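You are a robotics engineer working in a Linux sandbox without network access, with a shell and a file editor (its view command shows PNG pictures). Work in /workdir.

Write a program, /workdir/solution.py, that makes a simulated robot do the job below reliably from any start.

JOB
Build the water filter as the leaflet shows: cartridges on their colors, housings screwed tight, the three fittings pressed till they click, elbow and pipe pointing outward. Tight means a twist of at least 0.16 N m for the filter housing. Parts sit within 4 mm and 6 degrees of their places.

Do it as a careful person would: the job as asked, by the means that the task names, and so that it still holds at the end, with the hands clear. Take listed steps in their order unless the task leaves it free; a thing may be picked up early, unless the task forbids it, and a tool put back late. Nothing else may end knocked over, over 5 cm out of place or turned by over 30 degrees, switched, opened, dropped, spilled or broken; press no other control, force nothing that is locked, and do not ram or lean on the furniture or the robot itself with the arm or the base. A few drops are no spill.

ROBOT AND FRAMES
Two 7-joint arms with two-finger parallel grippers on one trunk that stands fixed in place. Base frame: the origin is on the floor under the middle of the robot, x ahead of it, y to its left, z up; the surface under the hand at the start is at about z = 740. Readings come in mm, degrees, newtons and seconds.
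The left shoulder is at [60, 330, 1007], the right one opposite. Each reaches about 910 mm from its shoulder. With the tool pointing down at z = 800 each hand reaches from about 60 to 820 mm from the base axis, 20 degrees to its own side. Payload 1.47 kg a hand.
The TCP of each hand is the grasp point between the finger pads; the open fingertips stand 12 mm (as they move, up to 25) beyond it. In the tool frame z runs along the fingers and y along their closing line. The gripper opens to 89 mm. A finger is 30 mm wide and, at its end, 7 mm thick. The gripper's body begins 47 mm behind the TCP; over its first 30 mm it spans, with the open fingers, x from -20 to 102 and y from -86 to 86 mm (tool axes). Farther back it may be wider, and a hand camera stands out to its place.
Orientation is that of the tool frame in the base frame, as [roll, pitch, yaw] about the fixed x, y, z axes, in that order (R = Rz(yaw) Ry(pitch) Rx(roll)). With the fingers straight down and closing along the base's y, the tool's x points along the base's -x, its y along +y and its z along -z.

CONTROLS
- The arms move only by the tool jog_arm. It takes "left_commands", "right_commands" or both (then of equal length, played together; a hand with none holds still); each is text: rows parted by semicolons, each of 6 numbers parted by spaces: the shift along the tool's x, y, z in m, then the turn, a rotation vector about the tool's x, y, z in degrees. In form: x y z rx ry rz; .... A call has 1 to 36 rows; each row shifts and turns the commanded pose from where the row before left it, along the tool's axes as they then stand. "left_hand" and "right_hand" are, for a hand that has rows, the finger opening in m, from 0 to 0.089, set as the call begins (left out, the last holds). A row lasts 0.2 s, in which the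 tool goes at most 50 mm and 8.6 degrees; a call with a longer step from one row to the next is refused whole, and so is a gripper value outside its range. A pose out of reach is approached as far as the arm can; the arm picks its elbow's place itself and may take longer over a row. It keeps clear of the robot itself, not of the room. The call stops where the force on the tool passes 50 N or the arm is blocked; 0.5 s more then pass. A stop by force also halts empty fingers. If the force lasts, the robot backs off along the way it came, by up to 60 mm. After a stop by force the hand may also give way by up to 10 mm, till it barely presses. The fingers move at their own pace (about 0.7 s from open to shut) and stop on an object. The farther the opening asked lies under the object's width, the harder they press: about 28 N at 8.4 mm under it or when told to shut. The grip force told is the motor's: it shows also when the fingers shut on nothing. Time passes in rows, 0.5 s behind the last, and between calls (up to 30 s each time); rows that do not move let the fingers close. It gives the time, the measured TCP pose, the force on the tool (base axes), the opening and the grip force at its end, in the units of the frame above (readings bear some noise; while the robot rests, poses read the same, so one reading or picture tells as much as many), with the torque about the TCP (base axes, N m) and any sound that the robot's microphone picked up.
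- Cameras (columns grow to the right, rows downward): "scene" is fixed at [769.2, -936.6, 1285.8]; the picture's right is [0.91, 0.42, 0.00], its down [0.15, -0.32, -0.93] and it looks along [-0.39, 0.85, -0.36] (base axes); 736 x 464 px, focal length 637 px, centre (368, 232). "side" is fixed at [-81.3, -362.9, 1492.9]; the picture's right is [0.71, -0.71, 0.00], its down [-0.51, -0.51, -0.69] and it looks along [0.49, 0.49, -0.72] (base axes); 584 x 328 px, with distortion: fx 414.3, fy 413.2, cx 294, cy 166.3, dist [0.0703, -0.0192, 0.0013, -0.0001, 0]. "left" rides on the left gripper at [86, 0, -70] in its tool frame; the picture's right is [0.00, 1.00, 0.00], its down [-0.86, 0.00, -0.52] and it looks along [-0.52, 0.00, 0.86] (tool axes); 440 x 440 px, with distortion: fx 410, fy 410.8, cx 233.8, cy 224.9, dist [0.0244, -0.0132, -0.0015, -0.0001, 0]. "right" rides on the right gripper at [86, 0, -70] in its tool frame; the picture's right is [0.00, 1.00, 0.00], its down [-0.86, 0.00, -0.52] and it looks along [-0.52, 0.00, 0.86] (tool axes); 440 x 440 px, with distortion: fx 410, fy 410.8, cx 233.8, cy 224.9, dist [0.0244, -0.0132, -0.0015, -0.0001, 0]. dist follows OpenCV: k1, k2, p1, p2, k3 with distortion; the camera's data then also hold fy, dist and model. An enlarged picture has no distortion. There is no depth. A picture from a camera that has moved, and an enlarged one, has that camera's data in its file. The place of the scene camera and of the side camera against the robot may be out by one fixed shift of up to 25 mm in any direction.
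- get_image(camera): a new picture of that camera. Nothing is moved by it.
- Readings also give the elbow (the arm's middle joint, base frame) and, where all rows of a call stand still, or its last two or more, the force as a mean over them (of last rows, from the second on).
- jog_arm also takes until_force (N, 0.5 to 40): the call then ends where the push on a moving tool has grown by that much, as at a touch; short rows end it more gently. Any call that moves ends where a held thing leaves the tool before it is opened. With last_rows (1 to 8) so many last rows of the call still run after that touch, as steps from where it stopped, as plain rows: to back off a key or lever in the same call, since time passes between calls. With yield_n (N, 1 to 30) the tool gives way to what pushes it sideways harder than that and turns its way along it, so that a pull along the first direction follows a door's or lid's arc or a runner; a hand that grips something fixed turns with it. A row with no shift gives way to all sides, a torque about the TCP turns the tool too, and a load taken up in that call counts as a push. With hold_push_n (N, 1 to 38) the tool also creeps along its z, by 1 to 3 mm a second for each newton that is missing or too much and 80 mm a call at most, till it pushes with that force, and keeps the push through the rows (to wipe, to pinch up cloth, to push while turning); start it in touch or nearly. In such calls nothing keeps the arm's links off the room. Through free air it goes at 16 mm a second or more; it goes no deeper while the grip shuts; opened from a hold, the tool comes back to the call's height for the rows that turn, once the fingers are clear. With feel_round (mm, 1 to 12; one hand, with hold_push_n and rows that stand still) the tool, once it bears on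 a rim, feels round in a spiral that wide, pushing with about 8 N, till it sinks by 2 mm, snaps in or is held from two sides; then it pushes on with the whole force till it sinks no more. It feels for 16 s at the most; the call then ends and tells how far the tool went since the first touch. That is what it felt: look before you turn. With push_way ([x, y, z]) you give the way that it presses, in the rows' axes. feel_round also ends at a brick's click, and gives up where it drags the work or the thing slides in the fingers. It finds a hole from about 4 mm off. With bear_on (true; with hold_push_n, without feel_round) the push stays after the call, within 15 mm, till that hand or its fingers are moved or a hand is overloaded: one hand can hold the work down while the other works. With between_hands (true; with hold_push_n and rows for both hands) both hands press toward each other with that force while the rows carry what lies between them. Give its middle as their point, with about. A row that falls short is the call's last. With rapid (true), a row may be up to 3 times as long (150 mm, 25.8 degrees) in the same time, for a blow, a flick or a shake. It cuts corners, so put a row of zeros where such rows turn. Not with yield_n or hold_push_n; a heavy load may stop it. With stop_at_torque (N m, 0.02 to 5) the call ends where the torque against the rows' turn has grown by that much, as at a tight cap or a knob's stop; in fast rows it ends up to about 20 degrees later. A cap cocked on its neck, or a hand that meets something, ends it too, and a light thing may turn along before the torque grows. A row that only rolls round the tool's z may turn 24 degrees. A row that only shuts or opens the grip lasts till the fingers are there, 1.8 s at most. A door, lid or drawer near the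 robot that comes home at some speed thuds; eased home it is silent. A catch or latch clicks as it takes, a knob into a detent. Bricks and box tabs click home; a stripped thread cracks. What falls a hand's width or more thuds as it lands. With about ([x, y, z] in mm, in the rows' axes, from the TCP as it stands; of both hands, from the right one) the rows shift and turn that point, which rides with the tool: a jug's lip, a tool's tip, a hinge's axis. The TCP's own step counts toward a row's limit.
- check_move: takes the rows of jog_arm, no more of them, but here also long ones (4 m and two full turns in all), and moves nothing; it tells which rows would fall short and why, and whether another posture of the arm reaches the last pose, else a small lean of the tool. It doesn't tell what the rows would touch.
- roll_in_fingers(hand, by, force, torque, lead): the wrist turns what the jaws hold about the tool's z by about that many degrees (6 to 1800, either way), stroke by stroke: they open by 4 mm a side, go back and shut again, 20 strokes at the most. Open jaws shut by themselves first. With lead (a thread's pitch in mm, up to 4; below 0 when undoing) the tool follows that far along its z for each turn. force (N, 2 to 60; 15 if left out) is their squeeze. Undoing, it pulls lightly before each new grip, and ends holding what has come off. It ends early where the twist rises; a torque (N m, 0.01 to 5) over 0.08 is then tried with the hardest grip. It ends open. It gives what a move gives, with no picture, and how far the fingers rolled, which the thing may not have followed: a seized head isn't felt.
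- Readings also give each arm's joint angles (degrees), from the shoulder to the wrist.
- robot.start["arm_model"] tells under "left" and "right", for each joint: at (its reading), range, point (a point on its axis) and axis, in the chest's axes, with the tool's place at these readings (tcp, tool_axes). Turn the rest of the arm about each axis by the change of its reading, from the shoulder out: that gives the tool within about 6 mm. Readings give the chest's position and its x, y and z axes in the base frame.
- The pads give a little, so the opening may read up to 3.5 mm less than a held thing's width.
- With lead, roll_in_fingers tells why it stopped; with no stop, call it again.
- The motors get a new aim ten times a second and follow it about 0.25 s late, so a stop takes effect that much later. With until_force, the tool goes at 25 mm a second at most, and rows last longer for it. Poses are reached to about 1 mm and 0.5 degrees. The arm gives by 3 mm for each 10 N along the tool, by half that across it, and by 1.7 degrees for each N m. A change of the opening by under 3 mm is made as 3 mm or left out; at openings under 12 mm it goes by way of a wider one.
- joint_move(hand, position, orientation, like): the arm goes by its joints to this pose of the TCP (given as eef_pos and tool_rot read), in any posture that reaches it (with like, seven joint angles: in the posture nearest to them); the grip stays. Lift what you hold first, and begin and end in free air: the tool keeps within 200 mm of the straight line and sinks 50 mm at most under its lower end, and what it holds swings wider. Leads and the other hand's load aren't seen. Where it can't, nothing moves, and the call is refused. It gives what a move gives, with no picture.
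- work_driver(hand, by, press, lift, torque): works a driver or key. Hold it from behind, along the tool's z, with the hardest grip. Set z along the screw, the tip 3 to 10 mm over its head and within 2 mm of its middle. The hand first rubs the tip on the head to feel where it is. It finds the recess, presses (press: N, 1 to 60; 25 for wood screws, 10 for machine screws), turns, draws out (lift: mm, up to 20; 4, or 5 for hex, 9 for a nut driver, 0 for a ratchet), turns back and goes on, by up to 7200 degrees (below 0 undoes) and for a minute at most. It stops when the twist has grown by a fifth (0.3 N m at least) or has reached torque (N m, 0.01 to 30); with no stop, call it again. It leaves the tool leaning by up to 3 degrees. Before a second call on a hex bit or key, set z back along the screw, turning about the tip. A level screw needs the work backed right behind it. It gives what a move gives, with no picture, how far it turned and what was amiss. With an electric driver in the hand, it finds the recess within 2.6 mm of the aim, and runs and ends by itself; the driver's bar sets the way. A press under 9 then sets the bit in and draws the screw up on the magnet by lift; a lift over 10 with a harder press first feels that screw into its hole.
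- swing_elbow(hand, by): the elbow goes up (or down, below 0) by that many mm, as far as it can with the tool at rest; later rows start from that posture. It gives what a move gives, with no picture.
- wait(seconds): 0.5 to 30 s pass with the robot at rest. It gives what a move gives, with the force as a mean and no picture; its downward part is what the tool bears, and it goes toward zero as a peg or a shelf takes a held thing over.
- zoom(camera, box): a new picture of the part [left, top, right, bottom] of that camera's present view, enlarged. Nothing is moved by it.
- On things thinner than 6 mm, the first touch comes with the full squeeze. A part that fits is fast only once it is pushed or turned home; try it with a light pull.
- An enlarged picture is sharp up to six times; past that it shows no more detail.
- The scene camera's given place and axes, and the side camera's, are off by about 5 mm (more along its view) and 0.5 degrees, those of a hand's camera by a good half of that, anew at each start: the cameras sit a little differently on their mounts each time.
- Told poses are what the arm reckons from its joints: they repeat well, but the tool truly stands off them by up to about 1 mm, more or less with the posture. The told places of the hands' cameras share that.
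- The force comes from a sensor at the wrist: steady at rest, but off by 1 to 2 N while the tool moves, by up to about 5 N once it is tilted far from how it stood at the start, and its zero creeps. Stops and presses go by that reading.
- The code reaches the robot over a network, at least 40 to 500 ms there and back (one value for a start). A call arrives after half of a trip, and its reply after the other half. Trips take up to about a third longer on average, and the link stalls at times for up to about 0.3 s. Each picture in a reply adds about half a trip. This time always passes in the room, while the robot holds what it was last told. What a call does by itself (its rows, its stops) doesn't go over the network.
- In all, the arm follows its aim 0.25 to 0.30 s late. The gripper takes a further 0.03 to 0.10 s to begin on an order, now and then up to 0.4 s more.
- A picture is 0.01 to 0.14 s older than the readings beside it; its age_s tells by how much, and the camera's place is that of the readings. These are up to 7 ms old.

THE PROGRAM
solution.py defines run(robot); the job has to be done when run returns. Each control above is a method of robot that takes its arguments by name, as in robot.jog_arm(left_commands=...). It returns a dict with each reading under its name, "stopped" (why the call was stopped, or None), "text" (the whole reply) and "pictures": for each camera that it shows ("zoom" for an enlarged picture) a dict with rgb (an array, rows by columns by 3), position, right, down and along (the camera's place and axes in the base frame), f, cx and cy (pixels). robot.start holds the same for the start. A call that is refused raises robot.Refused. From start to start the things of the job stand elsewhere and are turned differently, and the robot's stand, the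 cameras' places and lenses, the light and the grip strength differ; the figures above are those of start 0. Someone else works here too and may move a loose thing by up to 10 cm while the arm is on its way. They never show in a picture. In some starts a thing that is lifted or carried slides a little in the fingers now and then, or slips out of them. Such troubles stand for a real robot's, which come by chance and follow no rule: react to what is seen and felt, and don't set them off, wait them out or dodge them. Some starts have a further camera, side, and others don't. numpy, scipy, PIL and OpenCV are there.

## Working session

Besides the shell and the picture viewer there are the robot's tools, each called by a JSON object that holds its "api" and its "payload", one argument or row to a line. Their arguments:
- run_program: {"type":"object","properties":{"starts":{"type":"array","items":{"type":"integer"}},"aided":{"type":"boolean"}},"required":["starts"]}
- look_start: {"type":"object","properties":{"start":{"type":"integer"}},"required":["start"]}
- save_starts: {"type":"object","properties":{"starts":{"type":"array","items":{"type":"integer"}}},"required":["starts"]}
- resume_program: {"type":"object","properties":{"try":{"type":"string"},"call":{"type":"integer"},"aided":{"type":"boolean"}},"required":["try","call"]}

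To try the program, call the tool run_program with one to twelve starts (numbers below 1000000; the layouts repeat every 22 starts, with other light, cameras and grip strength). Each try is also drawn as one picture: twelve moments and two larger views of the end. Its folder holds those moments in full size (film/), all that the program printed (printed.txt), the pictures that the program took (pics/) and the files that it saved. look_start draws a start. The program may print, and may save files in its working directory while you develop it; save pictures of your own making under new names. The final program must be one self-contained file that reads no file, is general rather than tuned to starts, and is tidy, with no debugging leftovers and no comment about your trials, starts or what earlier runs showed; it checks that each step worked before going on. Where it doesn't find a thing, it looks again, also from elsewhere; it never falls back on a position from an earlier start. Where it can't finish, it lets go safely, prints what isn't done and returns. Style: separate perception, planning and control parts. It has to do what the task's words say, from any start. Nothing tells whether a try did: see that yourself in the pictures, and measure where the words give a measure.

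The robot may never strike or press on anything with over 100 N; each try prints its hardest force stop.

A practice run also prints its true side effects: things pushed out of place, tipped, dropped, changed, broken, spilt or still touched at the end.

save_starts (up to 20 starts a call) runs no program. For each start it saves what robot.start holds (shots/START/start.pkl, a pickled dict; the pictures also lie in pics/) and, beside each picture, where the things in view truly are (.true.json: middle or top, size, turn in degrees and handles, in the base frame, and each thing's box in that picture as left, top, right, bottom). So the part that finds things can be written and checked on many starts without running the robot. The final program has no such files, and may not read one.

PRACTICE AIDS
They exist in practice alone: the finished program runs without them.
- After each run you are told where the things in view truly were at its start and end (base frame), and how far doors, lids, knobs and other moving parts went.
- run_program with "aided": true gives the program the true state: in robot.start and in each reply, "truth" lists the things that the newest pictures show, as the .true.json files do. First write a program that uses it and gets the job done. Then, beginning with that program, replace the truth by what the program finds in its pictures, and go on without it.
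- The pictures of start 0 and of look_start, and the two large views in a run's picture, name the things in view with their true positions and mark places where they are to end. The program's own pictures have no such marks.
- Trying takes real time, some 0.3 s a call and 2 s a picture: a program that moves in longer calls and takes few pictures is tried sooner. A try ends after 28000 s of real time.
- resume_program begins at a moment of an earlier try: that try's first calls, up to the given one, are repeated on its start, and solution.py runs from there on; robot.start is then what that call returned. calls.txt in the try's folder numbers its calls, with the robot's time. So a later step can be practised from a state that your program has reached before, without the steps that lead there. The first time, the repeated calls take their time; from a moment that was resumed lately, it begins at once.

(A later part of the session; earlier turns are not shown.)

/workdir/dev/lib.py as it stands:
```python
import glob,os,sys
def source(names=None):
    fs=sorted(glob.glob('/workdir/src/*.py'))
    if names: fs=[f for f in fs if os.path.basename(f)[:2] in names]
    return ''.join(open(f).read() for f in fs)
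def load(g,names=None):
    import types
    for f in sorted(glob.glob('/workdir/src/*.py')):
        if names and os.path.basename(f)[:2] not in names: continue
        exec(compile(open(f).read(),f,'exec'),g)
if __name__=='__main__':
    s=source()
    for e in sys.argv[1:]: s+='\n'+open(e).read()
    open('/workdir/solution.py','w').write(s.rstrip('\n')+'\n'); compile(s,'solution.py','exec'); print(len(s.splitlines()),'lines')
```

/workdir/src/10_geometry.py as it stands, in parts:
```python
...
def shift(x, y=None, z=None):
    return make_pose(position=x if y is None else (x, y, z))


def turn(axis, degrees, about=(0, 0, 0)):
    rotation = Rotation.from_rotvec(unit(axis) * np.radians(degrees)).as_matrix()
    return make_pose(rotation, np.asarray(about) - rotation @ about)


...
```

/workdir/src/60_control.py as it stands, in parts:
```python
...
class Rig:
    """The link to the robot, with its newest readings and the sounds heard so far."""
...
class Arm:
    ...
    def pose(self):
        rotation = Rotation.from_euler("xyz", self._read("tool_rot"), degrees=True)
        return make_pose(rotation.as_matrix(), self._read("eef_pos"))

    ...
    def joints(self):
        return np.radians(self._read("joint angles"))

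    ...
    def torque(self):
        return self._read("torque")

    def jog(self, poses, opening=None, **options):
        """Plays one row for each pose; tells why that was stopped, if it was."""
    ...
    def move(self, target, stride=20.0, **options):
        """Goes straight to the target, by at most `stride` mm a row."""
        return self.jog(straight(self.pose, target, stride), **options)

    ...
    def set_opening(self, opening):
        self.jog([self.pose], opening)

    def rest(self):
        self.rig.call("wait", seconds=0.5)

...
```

{"api": "run_program", "payload": {
  "starts": [7]
}}

```text
start 7: the program ran to its end; ended at 60 s after 18 calls; force stops 0; side effects: none; picture: runs/011_start7/film.png
truly, at the start (base frame, mm): water filter base middle [448.0, 59.0, 774.0], turned -90.0 degrees; riser tube middle [588.0, -146.0, 786.0], turned -90.0 degrees; white sediment cartridge middle [614.0, 442.0, 792.0], turned 28.0 degrees; riser tube middle [518.0, -146.0, 786.0], turned -90.0 degrees; black carbon cartridge middle [354.0, 244.0, 792.0], turned 46.0 degrees; riser tube middle [448.0, -146.0, 786.0], turned -90.0 degrees; orange mineral cartridge middle [582.0, 90.0, 792.0], turned 27.0 degrees; filter housing middle [613.0, 191.0, 780.0], turned 116.0 degrees; filter housing middle [312.0, 134.0, 780.0], turned 114.0 degrees; filter housing middle [617.0, -16.0, 780.0], turned -90.0 degrees; inlet elbow middle [415.0, 391.0, 762.0], turned 40.0 degrees; red flow knob middle [591.0, -296.0, 764.0], turned 84.0 degrees; outlet pipe middle [337.0, -265.0, 761.0], turned 0.0 degrees; green kit board middle [478.0, 59.0, 757.0], turned -90.0 degrees
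truly, at the end (base frame, mm): water filter base middle [448.0, 59.0, 774.0], turned -90.0 degrees; riser tube middle [588.0, -146.0, 786.0], turned -90.0 degrees; white sediment cartridge middle [614.0, 442.0, 792.0], turned 28.0 degrees; riser tube middle [518.0, -146.0, 786.0], turned -90.0 degrees; black carbon cartridge middle [354.0, 244.0, 792.0], turned 46.0 degrees; riser tube middle [448.0, -146.0, 786.0], turned -90.0 degrees; orange mineral cartridge middle [582.0, 90.0, 792.0], turned 27.0 degrees; filter housing middle [613.0, 191.0, 780.0], turned 116.0 degrees; filter housing middle [312.0, 134.0, 780.0], turned 114.0 degrees; filter housing middle [617.0, -16.0, 780.0], turned -90.0 degrees; inlet elbow middle [415.0, 391.0, 762.0], turned 40.0 degrees; red flow knob middle [591.0, -296.0, 764.0], turned 84.0 degrees; outlet pipe middle [337.0, -265.0, 761.0], turned 0.0 degrees
park ok dt 3.9 maxdq 152.0 err [ 1.4 -0.1 -0.9  0.1 -0.5 -0.   0.8]
park ok dt 3.7 maxdq 138.0 err [ 0.4  0.1  0.   0.  -0.2 -0.   0.5]
case [  9.6  -5.5   4.4 128.1 -23.7  53.5  87.2] [ 24.6  42.5  -1.1  66.1 -43.2 126.4 -43.9]
to a ok dt 2.7 maxdq 87.0 err [-2.5  0.3  2.5 -0.3  0.2  0.4 -0.2]
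a->b ok dt 3.6 maxdq 131.0 err [-1.1  0.2  1.9 -0.2 -0.8  0.5  0.5]
back ok dt 3.5 maxdq 131.0 err [ 6.4 -0.1 -6.3  0.2 -0.9 -0.   0.9]
park ok dt 2.7 maxdq 89.0 err [ 0.3 -0.1 -0.2  0.1 -0.1 -0.   0.5]
case [-26.  -20.1  -0.  138.3   0.   59.9  47. ] [   0.8  -15.8  -30.8  149.4  108.4   63.5 -142.2]
to a ok dt 2.0 maxdq 47.0 err [ 0.3  0.1 -0.3 -0.1 -0.1  0.   0.2]
a->b ok dt 4.7 maxdq 189.0 err [-2.7  0.3  2.5  0.2  0.5  0.6  0.1]
back ok dt 4.7 maxdq 189.0 err [-1.4 -0.2  1.1  0.1  0.7 -0.2 -0.7]
park ok dt 2.0 maxdq 47.0 err [ 0.6 -0.1 -0.3  0.1 -0.3 -0.  -0. ]
case [ 14.1   9.2   0.2 106.8  -6.4  86.9 -13.8] [  22.4   28.4    5.    83.1   68.    86.4 -110.5]
to a ok dt 2.8 maxdq 51.0 err [-5.7 -0.1  6.1  0.2 -0.8  0.   0.7]
a->b ok dt 3.7 maxdq 97.0 err [-1.7  0.2  2.4 -0.2 -1.1 -0.7  0.6]
back ok dt 3.0 maxdq 96.0 err [ 2.2 -0.  -2.5  0.1  0.5 -0.1 -0.5]
park ok dt 2.8 maxdq 51.0 err [ 0.6 -0.  -0.4 -0.1 -0.2 -0.   0.3]
case [ 33.  55.  -1.  36.  -4.  96. -29.] [ 81.  10.   5. 122. -76. 107. 133.]
to a ok dt 3.0 maxdq 97.0 err [-0.5  0.2  1.6 -0.3 -1.5  0.   0.5]
a->b ok dt 4.1 maxdq 162.0 err [-1.9  0.1  2.  -0.1 -0.3  0.2 -0.1]
back ok dt 4.2 maxdq 162.0 err [-1.7  0.2  4.7 -0.4 -3.6  0.3  1.1]
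park ok dt 2.9 maxdq 97.0 err [ 0.7 -0.2 -0.5  0.1 -0.1 -0.1  0.3]
```

```bash
cd /workdir && python3 - <<'EOF'
import pickle
st=pickle.load(open('/workdir/shots/0/start.pkl','rb'))
import json,numpy as np
m=json.dumps(st['arm_model'],default=lambda o:np.asarray(o).tolist())
open('/workdir/dev/x_screw.py','w').write('MODEL='+m+'''
np.set_printoptions(precision=2, suppress=True, linewidth=200)
def run(robot):
    print([k for k in robot.start if not k.startswith(('left','right'))])
    robot.start.setdefault('arm_model',MODEL)
    rig=Rig(robot); L,R=rig.arms; total=0; T0=L.pose
    def st(tag,s=None): print(tag,total,round(rig.reading['time_s']),L.pose[:3,3],'F',L.force,'M',L.torque,'o',L.opening,'j7',np.degrees(L.joints[6]).round(),s and s[:80],rig.sounds)
    st('start'); J=np.degrees(L.joints[6])
    def spin(a,step,**o):
        p=L.pose; n=int(np.ceil(abs(a)/step)); return L.jog([p@turn(Z,a*(k+1)/n) for k in range(n)],**o)
    L.set_opening(66); spin(-90,20); st('back')
    for stroke in range(5):
        L.set_opening(0); st('grip'); s=spin(180,15,stop_at_torque=0.12); total+=180; st('turned',s)
        L.set_opening(66); spin(-180,20)
        if s: break
    L.set_opening(0); st('grip'); n=0
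    for k in range(70):
        d=15 if abs(L.torque[2])<0.05 else 3
        spin(d,3); total+=d; n+=d; L.rest(); st('fine')
        if rig.sounds or abs(L.torque[2])>1.2 or n>215: break
    L.set_opening(66); st('open'); L.move(shift(0,0,60)@L.pose)
''')
EOF
python3 dev/lib.py dev/x_screw.py; sed -n '159,163p' runs/010_start0/calls.txt
```

```text
2026 lines
159 267.2 s get_image
160 268.1 s jog_arm
161 274.9 s jog_arm
162 304.2 s roll_in_fingers
163 334.7 s roll_in_fingers
```

{"api": "resume_program", "payload": {
  "try": "010_start0",
  "call": 161
}}

```text
start 0: the program crashed; ended at 275 s after 0 calls; force stops 0; side effects: wj fl bowl0 is still touched; picture: runs/012_start0/film.png
truly, at the start (base frame, mm): water filter base middle [402.0, 130.0, 774.0], turned -90.0 degrees; riser tube middle [540.0, -76.0, 786.0], turned -90.0 degrees; white sediment cartridge middle [534.0, 192.0, 792.0], turned -167.0 degrees; riser tube middle [470.0, -76.0, 786.0], turned -90.0 degrees; black carbon cartridge middle [579.0, 126.0, 792.0], turned -176.0 degrees; riser tube middle [400.0, -75.0, 786.0], turned -90.0 degrees; orange mineral cartridge middle [508.0, 71.0, 792.0], turned -15.0 degrees; filter housing middle [553.0, 500.0, 780.0], turned -16.0 degrees; filter housing middle [388.0, 539.0, 780.0], turned -17.0 degrees; filter housing middle [306.0, -171.0, 780.0], turned -173.0 degrees; inlet elbow middle [476.0, 349.0, 762.0], turned 100.0 degrees; red flow knob middle [276.0, 58.0, 764.0], turned -122.0 degrees; outlet pipe middle [597.0, 30.0, 760.0], turned 148.0 degrees; green kit board middle [432.0, 130.0, 757.0], turned -90.0 degrees; water filter leaflet middle [750.0, 61.0, 873.0], turned -88.0 degrees
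truly, at the end (base frame, mm): water filter base middle [401.0, 130.0, 774.0], turned -90.0 degrees; riser tube middle [428.0, 42.0, 802.0], turned -49.0 degrees; white sediment cartridge middle [428.0, 219.0, 824.0], turned -156.0 degrees; riser tube middle [428.0, 130.0, 802.0], turned -36.0 degrees; black carbon cartridge middle [428.0, 130.0, 824.0], turned 178.0 degrees; riser tube middle [428.0, 219.0, 802.0], turned -5.0 degrees; orange mineral cartridge middle [428.0, 42.0, 824.0], turned -17.0 degrees; filter housing middle [427.0, 218.0, 845.0], turned -174.0 degrees; filter housing middle [388.0, 539.0, 780.0], turned -17.0 degrees; filter housing middle [306.0, -171.0, 780.0], turned -173.0 degrees; inlet elbow middle [476.0, 349.0, 762.0], turned 100.0 degrees; red flow knob middle [276.0, 58.0, 764.0], turned -122.0 degrees; outlet pipe middle [598.0, 30.0, 760.0], turned 148.0 degrees; green kit board middle [432.0, 130.0, 757.0], turned -90.0 degrees; water filter leaflet middle [750.0, 61.0, 873.0], turned -88.0 degrees
_module_as_main
  File "<frozen runpy>", line 88, in _run_code
          ~~~~~~~~~~~~~~^^^^^^^^^^^^^^^
  File "<frozen runpy>", line 294, in run_path
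  File "<frozen runpy>", line 98, in _run_module_code
  File "<frozen runpy>", line 88, in _run_code
  File "solution.py", line 2006, in <module>
    MODEL={"left": {"at": [36.47, -24.4, -15.66, 122.27, -6.46, 81.37, -156.83], "range": [[-175.0, 175.0], [-116.0, 118.0], [-175.0, 175.0], [-3.0, 181.0], [-175.0, 175.0], [-95.0, 178.0], [-175.0, 175.0]], "point": [[60.0, 330.0, 0.0], [60.0, 330.0, 0.0], [-37.3, 402.0, 266.8], [8.1, 386.0, 287.7], [333.6, 256.5, 312.5], [333.6, 256.5, 312.5], [403.5, 226.7, 215.5]], "axis": [[0.0, 0.0, -1.0], [0.5944, 0.8042, 0.0], [0.3322, -0.2456, -0.9107], [0.3746, 0.9204, -0.1115], [-0.9093, 0.3882, 0.1499], [0.3926, 0.9197, -0.0003], [0.0, 0.0003, 1.0]], "slides": [false, false, false, false, false, false, false], "tcp": [403.5, 226.6, 65.7], "tool_axes": [[-1.0, -0.0008, 0.0], [-0.0008, 1.0, -0.0003], [0.0, -0.0003, -1.0]]}, "right": {"at": [83.34, -18.03, -49.64, 114.57, -14.03, 77.56, -141.78], "range": [[-175.0, 175.0], [-116.0, 118.0], [-175.0, 175.0], [-3.0, 181.0], [-175.0, 175.0], [-95.0, 178.0], [-175.0, 175.0]], "point": [[60.0, -330.0, 0.0], [60.0, -330.0, 0.0], [49.5, -420.1, 278.6], [93.0, -392.6, 289.1], [380.2, -190.6, 289.6], [380.2, -190.6, 289.6], [440.2, -143.6, 192.8]], "axis": [[0.0, 0.0, 1.0], [-0.9933, 0.1159, 0.0], [-0.0359, -0.3075, 0.9509], [-0.5593, 0.7947, 0.2359], [0.7681, 0.6038, -0.2131], [-0.6182, 0.786, -0.001], [0.0025, 0.0007, -1.0]], "slides": [false, false, false, false, false, false, false], "tcp": [440.6, -143.5, 43.0], "tool_axes": [[-1.0, 0.0006, -0.0025], [0.0006, 1.0, 0.0008], [0.0025, 0.0007, -1.0]]}}
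                                                                                                                                                                                                                                                                                                                                                                                                                                                                                                                                                                                   ^^^^^
NameError: name 'false' is not defined. Did you mean: 'False'?
```

```bash
cd /workdir && ls && wc -l src/*.py dev/*.py
```

```text
dev
pics
runs
shots
solution.py
src
start0
view
    17 src/00_head.py
   267 src/10_geometry.py
   168 src/20_kit.py
   161 src/30_robot_model.py
   205 src/40_vision.py
   288 src/45_finder.py
   463 src/50_planning.py
   150 src/60_control.py
    74 src/65_scout.py
   128 src/70_skills.py
    83 src/80_job.py
    66 dev/debug.py
    80 dev/ds.py
    28 dev/grip_view.py
    14 dev/lib.py
    27 dev/meas.py
    25 dev/mini.py
    16 dev/sheet.py
    11 dev/t.py
    35 dev/t2.py
    18 dev/t_cal.py
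    26 dev/t_det.py
    53 dev/t_fing.py
    18 dev/t_kin.py
    11 dev/t_none.py
    46 dev/t_plan.py
    12 dev/t_route.py
    22 dev/x_dims.py
    17 dev/x_jm.py
    55 dev/x_phys.py
    21 dev/x_screw.py
    21 dev/x_survey.py
    23 dev/xlib.py
  2649 total
```

```bash
cd /workdir && cat src/00_head.py src/10_geometry.py src/20_kit.py src/30_robot_model.py
```

```text
"""Builds the water filter with two arms.

Parts of this file: geometry, the kit's models, the robot's model, perception,
planning, control and the job itself. Lengths are in mm, angles in degrees
unless a name says otherwise, and a pose is a 4 x 4 matrix.
"""
import copy
import heapq
import itertools
from dataclasses import dataclass, field, replace
from functools import lru_cache

import cv2
import numpy as np
from scipy.spatial import distance
from scipy.spatial.transform import Rotation


# =============================================================================
# Geometry
# =============================================================================

X, Y, Z = np.eye(3)


def unit(v):
    v = np.asarray(v, float)
    return v / np.maximum(np.linalg.norm(v, axis=-1, keepdims=True), 1e-12)


def make_pose(rotation=None, position=(0, 0, 0)):
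    pose = np.eye(4)
    if rotation is not None:
        pose[:3, :3] = rotation
    pose[:3, 3] = position
    return pose


def shift(x, y=None, z=None):
    return make_pose(position=x if y is None else (x, y, z))


def turn(axis, degrees, about=(0, 0, 0)):
    rotation = Rotation.from_rotvec(unit(axis) * np.radians(degrees)).as_matrix()
    return make_pose(rotation, np.asarray(about) - rotation @ about)


def inverse(pose):
    return np.linalg.inv(pose)


def apply(pose, points):
    """Points moved by one pose, or by a stack of poses (then one set per pose)."""
    points = np.asarray(points, float)
    if pose.ndim == 2:
        return points @ pose[:3, :3].T + pose[:3, 3]
    return points @ pose[:, :3, :3].transpose(0, 2, 1) + pose[:, None, :3, 3]


def rotation_vector(rotation):
    return Rotation.from_matrix(rotation).as_rotvec()


def angle_between(a, b):
    return np.degrees(np.arccos(np.clip(unit(a) @ unit(b), -1, 1)))


def heading(v):
    return np.degrees(np.arctan2(v[1], v[0]))


def wrap(degrees):
    return (degrees + 180) % 360 - 180


def level(degrees):
    """The horizontal unit vector with this heading."""
    return np.array([np.cos(np.radians(degrees)), np.sin(np.radians(degrees)), 0])


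def perpendicular(axis):
    return unit(np.cross(axis, X if abs(axis[0]) < 0.8 else Y))


def nudged(pose, step, pivot):
    """The pose turned by step[3:] (radians) about the pivot, then shifted by step[:3]."""
    rotation = Rotation.from_rotvec(step[3:]).as_matrix()
    return make_pose(rotation, pivot - rotation @ pivot + step[:3]) @ pose


def difference(pose, reference, local_point):
    """The step for nudged() that leads from the reference to the pose."""
    return np.r_[apply(pose, local_point) - apply(reference, local_point),
                 rotation_vector(pose[:3, :3] @ reference[:3, :3].T)]


def thinned(items, count):
    """At most `count` of the items, evenly picked."""
    return items[np.linspace(0, len(items) - 1, min(count, len(items))).round().astype(int)]


def ramp(value, zero, one):
    return np.clip((value - zero) / (one - zero), 0, 1)


def straight(start, end, stride):
    """Poses on the straight way from start (left out) to end, `stride` mm or 6 degrees apart."""
    step = difference(end, start, np.zeros(3))
    count = int(np.ceil(max(np.linalg.norm(step[:3]) / stride, np.degrees(np.linalg.norm(step[3:])) / 6, 1)))
    return [nudged(start, step * k / count, start[:3, 3]) for k in range(1, count + 1)]


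class Box:
    def __init__(self, low, high, pose=None):
        low, high = np.array(low, float), np.array(high, float)
        self.half = np.abs(high - low) / 2
        self.pose = (np.eye(4) if pose is None else pose) @ shift((low + high) / 2)
        self.centre, self.reach = self.pose[:3, 3], np.linalg.norm(self.half)

    def moved(self, pose):
        return Box(-self.half, self.half, pose @ self.pose)

    def distance(self, points):
        over = np.abs((points - self.centre) @ self.pose[:3, :3]) - self.half
        outside = np.maximum(over, 0)
        return np.sqrt((outside * outside).sum(-1)) + np.minimum(over.max(-1), 0)

    def hides(self, points, eye):
        start = (points - self.centre) @ self.pose[:3, :3]
        ray = (eye - points) @ self.pose[:3, :3] + 1e-9
        one, other = (-self.half - start) / ray, (self.half - start) / ray
        enter, leave = np.minimum(one, other).max(-1), np.maximum(one, other).min(-1)
        return (enter < leave) & (leave > 0) & (enter < 1)

    def surface(self, spacing):
        axes = [np.linspace(-h, h, int(np.ceil(2 * h / spacing)) + 1) for h in self.half]
        grid = np.stack(np.meshgrid(*axes), -1).reshape(-1, 3)
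        return apply(self.pose, grid[(np.abs(grid) >= self.half - 1e-6).any(1)])


class Cylinder:
    def __init__(self, start, end, radius):
        self.start, self.end = np.array(start, float), np.array(end, float)
        self.radius, self.axis = radius, unit(self.end - self.start)
        self.centre = (self.start + self.end) / 2
        self.half = np.linalg.norm(self.end - self.start) / 2
        self.reach = np.hypot(self.half, radius)

    def moved(self, pose):
        return Cylinder(apply(pose, self.start), apply(pose, self.end), self.radius)

    def distance(self, points):
        offset = points - self.centre
        along = offset @ self.axis
        radial = np.sqrt(np.maximum((offset * offset).sum(-1) - along ** 2, 0)) - self.radius
        axial = np.abs(along) - self.half
        return (np.hypot(np.maximum(radial, 0), np.maximum(axial, 0))
                + np.minimum(np.maximum(radial, axial), 0))

    def hides(self, points, eye):
        start, ray = points - self.centre, eye - points
        height, climb = start @ self.axis, ray @ self.axis + 1e-9
        a = np.maximum((ray * ray).sum(-1) - climb ** 2, 1e-9)
        b = (start * ray).sum(-1) - height * climb
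        square = b * b - a * ((start * start).sum(-1) - height ** 2 - self.radius ** 2)
        root = np.sqrt(np.maximum(square, 0))
        one, other = (-self.half - height) / climb, (self.half - height) / climb
        enter = np.maximum((-b - root) / a, np.minimum(one, other))
        leave = np.minimum((-b + root) / a, np.maximum(one, other))
        return (square > 0) & (enter < leave) & (leave > 0) & (enter < 1)

    def surface(self, spacing):
        u = perpendicular(self.axis)
        angles = np.linspace(0, 2 * np.pi, max(6, int(2 * np.pi * self.radius / spacing)), False)
        ring = self.radius * (np.outer(np.cos(angles), u)
                              + np.outer(np.sin(angles), np.cross(self.axis, u)))
        middles = np.linspace(self.start, self.end, int(np.ceil(2 * self.half / spacing)) + 1)
        return (middles[:, None] + ring).reshape(-1, 3)


class Shape:
    """A rigid thing: the solids that fill it and the edges that a camera sees on it.

    Edges are fixed ones (rims and straight lines) and the outlines of cones,
    which depend on the viewpoint.
    """

    def __init__(self, spacing, solids, spots=None):
        self.spacing, self.solids = spacing, solids
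        self.points = np.vstack([solid.surface(2.5 * spacing) for solid in solids])
        self.middle = (self.points.min(0) + self.points.max(0)) / 2
        self.zones = self.points[:1]            # points spread evenly over the shape
        while len(self.zones) < 8:
            gaps = np.linalg.norm(self.points[:, None] - self.zones, axis=2).min(1)
            self.zones = np.vstack([self.zones, self.points[gaps.argmax()]])
        if spots is None:
            spots = np.vstack([Cylinder(s.start + 0.2 * (s.end - s.start), s.end - 0.2 * (s.end - s.start),
                                        0.6 * s.radius).surface(4 * spacing) for s in solids])
        self.spots = np.array(spots, float)     # points that show the thing's own colour
        self.fixed = np.zeros((0, 3, 3))        # point, tangent, way out of the material
        self.cones = np.zeros((0, 8))           # centre, axis, radius, slope
        self.bands = np.zeros((0, 9))           # opaque cones: start, axis, length, radii

    def lathe(self, profile, origin=(0, 0, 0), axis=Z, clear=()):
        """Adds a surface of revolution.

        The profile lists (radius, height, shows as a rim), with the material on
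        its left. Segments named in `clear` are transparent.
        """
        origin, axis = np.array(origin, float), unit(axis)
        u = perpendicular(axis)
        corners = np.array([p[:2] for p in profile], float)
        steps = np.diff(corners, axis=0)
        normals = unit(np.c_[steps[:, 1], -steps[:, 0]])
        for k, (radius, height, is_rim) in enumerate(profile):
            if is_rim:
                count = max(12, int(2 * np.pi * radius / self.spacing))
                angles = np.linspace(0, 2 * np.pi, count, False)
                out = np.outer(np.cos(angles), u) + np.outer(np.sin(angles), np.cross(axis, u))
                free = unit(normals[max(k - 1, 0):k + 1].sum(0))
                self._add_fixed(origin + height * axis + radius * out, np.cross(axis, out),
                                free[0] * out + free[1] * axis)
        for k, ((r0, h0), (r1, h1)) in enumerate(zip(corners, corners[1:])):
            if k not in clear:
                band = np.r_[origin + h0 * axis, axis, (h1 - h0) or 0.01, r0, r1]
                self.bands = np.vstack([self.bands, band])
            if h1 - h0 >= 2 and abs(r1 - r0) < 2 * (h1 - h0):
                count = max(1, round((h1 - h0) / self.spacing))
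                for t in (np.arange(count) + 0.5) / count:
                    self.cones = np.vstack([self.cones, np.r_[
                        origin + (h0 + t * (h1 - h0)) * axis, axis,
                        r0 + t * (r1 - r0), (r1 - r0) / (h1 - h0)]])

    def line(self, start, end, free, spacing=None):
        start, end = np.array(start, float), np.array(end, float)
        count = max(1, int(np.linalg.norm(end - start) / (spacing or self.spacing)))
        points = start + np.outer((np.arange(count) + 0.5) / count, end - start)
        self._add_fixed(points, unit(end - start) + 0 * points, unit(free) + 0 * points)

    def polygon(self, corners, up=Z, spacing=None):
        """Adds the edges of a face whose corners run anticlockwise about `up`."""
        corners = np.array(corners, float)
        for start, end in zip(corners, np.roll(corners, -1, axis=0)):
            self.line(start, end, np.cross(unit(end - start), up) + up, spacing)

    def _add_fixed(self, points, tangents, free):
        self.fixed = np.concatenate([self.fixed, np.stack([points, tangents, free], 1)])

    def edges(self, eye):
        """Points and tangents of the edges that show from `eye` (in the shape's frame)."""
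        centre, axis = self.cones[:, :3], self.cones[:, 3:6]
        radius, slope = self.cones[:, 6:7], self.cones[:, 7:8]
        height = ((eye - centre) * axis).sum(1, keepdims=True)
        aside = eye - centre - height * axis
        cosine = (radius + slope * height) / (np.linalg.norm(aside, axis=1, keepdims=True) + 1e-9)
        sine = np.sqrt(np.maximum(1 - cosine ** 2, 0))
        found = [self.fixed]
        for side in (1, -1):
            out = cosine * unit(aside) + side * sine * np.cross(axis, unit(aside))
            outline = np.stack([centre + radius * out, unit(axis + slope * out), out], 1)
            found.append(outline[np.abs(cosine[:, 0]) < 0.95])
        points, tangents, free = np.concatenate(found).transpose(1, 0, 2)
        shown = ~self.hides(points + 0.3 * free, eye)
        return points[shown], tangents[shown]

    def hides(self, points, eye):
        start, axis = self.bands[:, :3], self.bands[:, 3:6]
        length, r0, r1 = self.bands[:, 6:].T
        ray = eye - points
        height, climb = points @ axis.T - (start * axis).sum(1), ray @ axis.T
        slope = (r1 - r0) / length
        radius, growth = r0 + slope * height, slope * climb
        a = (ray * ray).sum(1)[:, None] - climb ** 2 - growth ** 2 + 1e-9
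        b = (points * ray).sum(1)[:, None] - ray @ start.T - height * climb - radius * growth
        c = ((points ** 2).sum(1)[:, None] - 2 * points @ start.T + (start ** 2).sum(1)
             - height ** 2 - radius ** 2)
        square = b * b - a * c
        root = np.sqrt(np.maximum(square, 0))
        hidden = np.zeros(len(points), bool)
        for t in ((-b - root) / a, (-b + root) / a):
            part = (height + t * climb) / length
            hidden |= ((square > 0) & (t > 0) & (t < 1) & (part >= 0) & (part <= 1)).any(1)
        return hidden


# =============================================================================
# The kit's models
# =============================================================================
# A part's frame has its origin in the middle of the end that meets the base,
# z along its axis and x toward its barb or spout. The base's frame lies on its
# plate, with x from IN to OUT and y from the pins to the sockets. The board's
# frame lies on its top, with x toward the risers' holders and y toward the
# leaflet. The leaflet's frame lies under the middle of its lower edge.

TABLE_TOP = 740.0
TABLE_RIM = 32.0                    # of bare table on the robot's side of the board
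BOARD_THICKNESS = 12.0
BOARD_HALF = np.array([420.0, 165.0])
BASE_HALF = np.array([140.0, 70.0])
BASE_THICKNESS = 32.0
NECK_HEIGHT = 12.0
PIN_HEIGHT = 13.0
RISER_DEPTH = 16.0
SOCKETS = [np.array([x, 26.0, 0]) for x in (-88, 0, 88)]
PINS = {"elbow": np.array([-115.0, -47, 0]), "knob": np.array([0.0, -47, 0]),
        "pipe": np.array([115.0, -47, 0])}
RISER_HOLDERS = [np.array([205.0, y, 0]) for y in (-30, 40, 110)]
PIPE_HOLDER = np.array([300.0, -60, 0])
HOLDER_HEIGHT = 22.0


def rectangle(half, height=0.0):
    return [(x * half[0], y * half[1], height) for x, y in ((-1, -1), (1, -1), (1, 1), (-1, 1))]


def base_shape():
    solids = [Box((*-BASE_HALF, -BASE_THICKNESS), (*BASE_HALF, 0))]
    solids += [Cylinder(socket, socket + NECK_HEIGHT * Z, 24.5) for socket in SOCKETS]
    solids += [Cylinder(pin, pin + PIN_HEIGHT * Z, 5) for pin in PINS.values()]
    shape = Shape(3.0, solids, [(x, y, 0) for x in (44, -44, 130, -130) for y in (0, 60, -62)])
    shape.polygon(rectangle(BASE_HALF), spacing=7)
    for socket in SOCKETS:
        shape.lathe([(24.3, 0, 0), (24.3, 11.4, 0), (20.3, 11.4, 1), (20.3, 0, 0), (7.1, 0, 1),
                     (7.1, -12, 0)], socket)
    for pin in PINS.values():
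        shape.lathe([(5, 0, 0), (5, 12, 0), (4, 13, 1), (0, 13, 0)], pin)
    return shape


def holder_shape():
    shape = Shape(2.5, [Cylinder((0, 0, 0), HOLDER_HEIGHT * Z, 15.5)])
    shape.lathe([(15.4, 0, 0), (15.4, 21, 0), (14.6, 22, 0), (11.4, 22, 1), (11.4, 0, 0)])
    return shape


def board_shape():
    solids = [Box((*-BOARD_HALF, -BOARD_THICKNESS), (*BOARD_HALF, 0))]
    solids += [Cylinder(place, place + 16 * Z, 12.5) for place in RISER_HOLDERS]
    shape = Shape(12.0, solids, [(x, y, 0) for x in range(-400, 401, 100) for y in (-150, 0, 150)])
    shape.polygon(rectangle(BOARD_HALF))
    return shape


def leaflet_shape():
    face = shift(0, 0, 3) @ turn(X, 62)
    discs = [(52, 61, 0), (95, 61, 0), (138, 61, 0)]
    solids = [Box((-212, 0, -6), (212, 297, 0), face), Box((-210, 45, -70), (210, 220, 0), face),
              Box((-213, -5, 0), (213, 195, 4))]
    shape = Shape(10.0, solids, apply(face, [discs[1], discs[0], discs[2], (-118, 83, 0),
                                             (-96, 75, 0), (-73, 66, 0)]))
    for corners in ([(-210, 0, 0), (210, 0, 0), (210, 297, 0), (-210, 297, 0)],
                    [(27, 12, 0), (163, 12, 0), (163, 83, 0), (27, 83, 0)]):
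        shape.polygon(apply(face, corners), face[:3, 2])
    shape.spacing = 3.0
    for disc in discs:
        shape.lathe([(14, 0, 1), (0, 0, 0)], apply(face, disc), face[:3, 2])
    return shape


def riser_shape():
    shape = Shape(2.0, [Cylinder((0, 0, 0), 68 * Z, 7)])
    shape.lathe([(4.3, 5, 0), (4.3, 0, 1), (5.8, 0, 0), (7, 1.2, 1), (7, 66.8, 1), (5.8, 68, 0),
                 (4.3, 68, 1), (4.3, 63, 0)])
    return shape


def cartridge_shape():
    shape = Shape(3.0, [Cylinder((0, 0, 0), 80 * Z, 20)])
    shape.lathe([(8, 10, 0), (8, 1.5, 1), (9.5, 0, 0), (19.7, 0.3, 1), (19.7, 79.7, 1),
                 (9.5, 80, 0), (8, 78.5, 1), (8, 70, 0)])
    return shape


def housing_shape():
    shape = Shape(3.0, [Cylinder((0, 0, 0), 16 * Z, 28.5), Cylinder(16 * Z, 93 * Z, 27.7),
                        Cylinder(93 * Z, 110 * Z, 17)])
    shape.lathe([(25.5, 0, 0), (28.3, 0, 1), (28.3, 16, 1), (27.7, 16, 0), (27.7, 84, 1),
                 (27.7, 89, 1), (24, 93, 1), (16.9, 93, 0), (16.9, 108, 0), (14.7, 110, 1),
                 (0, 110, 0)], clear=(3,))
    return shape


def knob_shape():
    shape = Shape(2.0, [Cylinder((0, 0, 0), 24 * Z, 14)])
    shape.lathe([(5.2, 8, 0), (5.2, 1.2, 1), (6.4, 0, 0), (13.9, 0.3, 1), (13.9, 21, 1),
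                 (11, 24, 1), (0, 24, 0)])
    return shape


def elbow_shape():
    barb = 24.5 * Z
    shape = Shape(2.0, [Cylinder((0, 0, 0), 34 * Z, 12), Cylinder(barb + 12 * X, barb + 29 * X, 6.2),
                        Cylinder(barb + 29 * X, barb + 35 * X, 4.5)])
    shape.lathe([(5.2, 8, 0), (5.2, 1.2, 1), (6.4, 0, 0), (11.9, 0.3, 1), (11.9, 14, 1),
                 (11.9, 32, 1), (10, 34, 1), (0, 34, 0)])
    shape.lathe([(5.4, 11, 0), (5.4, 21, 0), (6.4, 21, 0), (5, 27, 0), (6.4, 27, 0), (4, 35, 1),
                 (0, 35, 0)], barb, X)
    return shape


def pipe_shape():
    def arc(centre, radius, headings):
        return [np.array(centre) + radius * level(angle)[[0, 2, 1]] for angle in headings]

    path = np.array([40 * Z, *arc((22, 0, 103), 22, (180, 157, 135, 112, 90)),
                     *arc((43, 0, 113), 12, (90, 60, 30, 0)), (55, 0, 100)])
    tube = [Cylinder(path[a], path[b], 4.9) for a, b in itertools.pairwise((0, 1, 3, 5, 6, 8, 10))]
    shape = Shape(2.5, [Cylinder((0, 0, 0), 40 * Z, 11), *tube])
    shape.lathe([(5.2, 8, 0), (5.2, 1.2, 0), (6.4, 0, 0), (10.9, 0.3, 1), (10.9, 14, 1),
                 (10.9, 38.2, 1), (9.5, 40, 0), (0, 40, 0)])
    for start, end in itertools.pairwise(path):
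        shape.lathe([(4.8, 0, 0), (4.8, np.linalg.norm(end - start), 0)], start, end - start)
    shape.lathe([(4.8, -1, 0), (4.8, 0, 1), (0, 0, 0)], path[-1], -Z)
    return shape


@dataclass(eq=False)
class Kind:
    """What a thing looks like, how it can rest on a level top, and where it may be held."""
    name: str
    shape: Shape
    colour: str
    rests: tuple
    rare_rests: tuple = ()
    holds: tuple = ()               # heights on the part for the pads' lowest corner
    round: bool = False             # the same however it is turned about its axis
    reversible: bool = False        # the same with either end up

    @property
    def length(self):
        return self.shape.points[:, 2].max()


UPRIGHT, LYING, UPTURNED = np.eye(4), turn(Y, -90), turn(X, 180)
BOARD = Kind("board", board_shape(), "green", (UPRIGHT,))
LEAFLET = Kind("leaflet", leaflet_shape(), "blue", (UPRIGHT,))
BASE = Kind("base", base_shape(), "white", (UPRIGHT,))
HOLDER = Kind("holder", holder_shape(), "green", (UPRIGHT,), round=True)
RISER = Kind("riser", riser_shape(), "yellow", (UPRIGHT, LYING), holds=(40, 33, 48, 20),
             round=True, reversible=True)
CARTRIDGES = {colour: Kind(f"{colour} cartridge", cartridge_shape(), colour, (UPRIGHT, LYING),
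                           holds=(46, 34, 58, 22), round=True, reversible=True)
              for colour in ("orange", "black", "white")}
HOUSING = Kind("housing", housing_shape(), "blue", (LYING, UPRIGHT), (UPTURNED,),
               holds=(95, 62, 50, 72, 38), round=True)
KNOB = Kind("knob", knob_shape(), "red", (UPRIGHT, LYING, UPTURNED), holds=(3, 8, 13), round=True)
ELBOW = Kind("elbow", elbow_shape(), "blue",
             (turn(Y, 12) @ turn(X, 90), turn(Y, 12) @ turn(X, -90), UPRIGHT), (UPTURNED,),
             holds=(3, 7, 12, 18))
PIPE = Kind("pipe", pipe_shape(), "steel", (turn(X, 94), turn(X, -94)), (UPRIGHT,),
            holds=(94, 43, 4, 14, 24, 55))
PARTS = [HOUSING] * 3 + [RISER] * 3 + [KNOB, ELBOW, *CARTRIDGES.values(), PIPE]

# =============================================================================
# The robot's model
# =============================================================================

HANDS = ("left", "right")
FULL_OPENING = 89.0
FINGERS_DOWN = make_pose(np.diag([-1.0, 1.0, -1.0]))
CAMERA_IN_TOOL = shift(86, 0, -70) @ turn(Y, -31.13) @ turn(Z, 90)


def camera_tool(eye, along, down):
    """The tool's pose in which its camera looks from the eye, with about this way down its picture."""
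    right = unit(np.cross(down, along))
    return make_pose(np.c_[right, np.cross(along, right), along], eye) @ inverse(CAMERA_IN_TOOL)


def linkage_angle(opening):
    """How far the fingers' links (55 mm long) lean outward, in radians."""
    return np.arcsin((opening / 2 - 9.0) / 55.0)


def fingertip(opening):
    """How far the fingertips stand beyond the TCP."""
    return 55.0 * np.cos(linkage_angle(opening)) - 30.0


def _bar(start, end, width, thickness):
    """A link in the tool's y-z plane."""
    start, end = np.r_[0, start], np.r_[0, end]
    along = unit(end - start)
    frame = make_pose(np.c_[X, np.cross(along, X), along], start)
    size = np.linalg.norm(end - start)
    return Box((-width / 2, -thickness / 2, -3), (width / 2, thickness / 2, size + 3), frame)


@lru_cache(maxsize=None)
def finger_solids(opening):
    """Both pads first, then the other links of the fingers, in the tool frame."""
    gap, tip, lean = opening / 2, fingertip(opening), linkage_angle(opening)
    elbow = np.array([35, -91]) + 47 * np.array([np.sin(lean + 0.55), np.cos(lean + 0.55)])
    finger = [Box((-16, gap, tip - 38), (16, gap + 7, tip)),
              Box((-8, gap + 7, tip - 45), (8, gap + 13.5, tip - 12)),
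              _bar((20, -76), (gap + 11, tip - 46), 32, 12),
              _bar((gap + 11, tip - 46), (gap + 26, tip - 61), 18, 16),
              _bar(elbow, (gap + 26, tip - 61), 14, 14),
              _bar((35, -91), elbow, 14, 14)]
    return [solid for link in finger for solid in (link, link.moved(turn(Z, 180)))]


def finger_shape(opening):
    """The edges of the fingertips that the hand's own camera sees against the room."""
    gap, tip = opening / 2, fingertip(opening)
    shape = Shape(0.7, finger_solids(round(opening))[:2], spots=[])
    for side in (1, -1):
        mirror = np.array([1, side, 1])
        for start, end, free in (((-14.45, gap, tip - 5), (-14.45, gap, tip - 22), -X),
                                 ((-10.5, gap, tip - 1.5), (10.5, gap, tip - 1.5), Z),
                                 ((13.55, gap + 2.8, tip), (13.55, gap + 6, tip), Z),
                                 ((16.1, gap + 6.7, tip - 3), (16.1, gap + 6.7, tip - 16), Y)):
            shape.line(mirror * start, mirror * end, mirror * free)
    return shape


PALM_SOLIDS = [Box((-27, -52, -80), (27, 52, -43)), Box((-37, -50, -150), (37, 50, -80)),
               Box((-57, -19, -126), (-34, 19, -79)),
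               Box((-14, -14, -27), (14, 14, 1), CAMERA_IN_TOOL),
               Cylinder((30, 0, -125), (85, 0, -85), 7), Cylinder((0, 0, -150), (0, 0, -180), 52)]


@lru_cache(maxsize=None)
def hand_points(opening):
    """Points on the fingertips, and on the rest of the hand, in the tool frame."""
    links = finger_solids(opening)
    body = [*links[4:], *PALM_SOLIDS]
    points = np.vstack([solid.surface(20) for solid in body])
    outside = np.all([solid.distance(points) > -0.5 for solid in body], axis=0)
    return (np.vstack([s.surface(8) for s in links[:2]] + [s.surface(16) for s in links[2:4]]),
            points[outside])


class Chain:
    """The kinematics of one arm; joint angles are in radians, in stacks of seven."""

    LINK_RADIUS = 62.0

    def __init__(self, model, chest):
        self.zero = np.radians(model["at"])
        self.low, self.high = np.radians(model["range"]).T
        self.axes = unit(np.array(model["axis"]) @ chest[:3, :3].T)
        self.points = apply(chest, model["point"])
        tool = Rotation.from_matrix(np.array(model["tool_axes"]).T).as_matrix()
        self.tool = chest @ make_pose(tool, model["tcp"])
        self.shoulder = self.points[0]
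        self._skew = np.array([np.cross(np.eye(3), axis) for axis in self.axes])

    def forward(self, joints):
        """The tool's poses, and each joint's place and axis."""
        change = np.atleast_2d(joints) - self.zero
        count = len(change)
        rotation, position = np.tile(np.eye(3), (count, 1, 1)), np.zeros((count, 3))
        points, axes = np.empty((count, 7, 3)), np.empty((count, 7, 3))
        for k, skew in enumerate(self._skew):
            points[:, k] = rotation @ self.points[k] + position
            axes[:, k] = rotation @ self.axes[k]
            angle = change[:, k, None, None]
            step = np.eye(3) + np.sin(angle) * skew + (1 - np.cos(angle)) * (skew @ skew)
            rotation = rotation @ step
            position = points[:, k] - rotation @ self.points[k]
        frames = np.tile(np.eye(4), (count, 1, 1))
        frames[:, :3, :3], frames[:, :3, 3] = rotation, position
        return frames @ self.tool, points, axes

    def postures(self, targets, swivel=0.0):
        """Elbow-up joint angles that reach the targets, and whether they do."""
        wrists = targets[:, :3, 3] - 250 * targets[:, :3, 2] - self.shoulder
        joints = np.tile(np.radians([0, -10, swivel, 110, 0, 80, 0]), (len(targets), 1))
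        joints[:, 0] = np.arctan2(wrists[:, 1], wrists[:, 0]) * self.axes[0, 2] - joints[:, 2]
        tools, _, axes = self.forward(joints)
        wanted = targets[:, :3, 1] - axes[:, 6] * (targets[:, :3, 1] * axes[:, 6]).sum(1)[:, None]
        joints[:, 6] = np.arctan2((np.cross(tools[:, :3, 1], wanted) * axes[:, 6]).sum(1),
                                  (tools[:, :3, 1] * wanted).sum(1))
        joints, _ = self.follow(joints, targets, rounds=8, free_roll=True)
        joints[:, 6] = np.radians(wrap(np.degrees(joints[:, 6])))
        return self.follow(joints, targets)

    def follow(self, joints, targets, rounds=6, free_roll=False):
        """Joint angles near the given ones that reach the targets, and whether they do."""
        joints = np.array(np.atleast_2d(joints), float)
        slack = np.r_[np.zeros(6), 9.0 * free_roll]
        for round_ in range(rounds + 1):
            tools, points, axes = self.forward(joints)
            error = np.c_[(targets[:, :3, 3] - tools[:, :3, 3]) / 300, rotation_vector(
                targets[:, :3, :3] @ tools[:, :3, :3].transpose(0, 2, 1))]
            size = np.linalg.norm(error, axis=1)
            if round_ == rounds or size.max() < 1e-3:
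                return joints, size < 4e-3
            rows = np.concatenate([np.cross(axes, tools[:, None, :3, 3] - points) / 300, axes], 2)
            damped = rows.transpose(0, 2, 1) @ rows + 3e-4 * np.eye(6)
            step = (rows @ np.linalg.solve(damped, error[:, :, None]))[:, :, 0]
            step /= np.maximum(1, np.abs(step).max(1, keepdims=True) / 0.5)
            joints = np.clip(joints + step, self.low - slack, self.high + slack)

    def spare(self, joints):
        """How many degrees the joint nearest to its limit has left."""
        return np.degrees(np.minimum(joints - self.low, self.high - joints).min(-1))

    def link_points(self, joints):
        """Middles of spheres of LINK_RADIUS that cover the arm from the shoulder to the hand."""
        tools, points, _ = self.forward(joints)
        flange = tools[:, :3, 3] - 200 * tools[:, :3, 2]
        knots = [points[:, 1], points[:, 3], points[:, 5], points[:, 6], flange]
        return np.stack([a + t * (b - a) for a, b, count in zip(knots, knots[1:], (4, 6, 2, 1))
                         for t in np.arange(1, count + 1) / count], 1)

    def solids(self, joints):
        """Solids that cover the arm and its hand."""
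        tool = self.forward(joints)[0][0]
        knots = [self.shoulder, *self.link_points(joints)[0]]
        return ([Cylinder(a, b, self.LINK_RADIUS + 10) for a, b in itertools.pairwise(knots)]
                + [Box((-60, -90, -200), (115, 90, 25), tool)])
```

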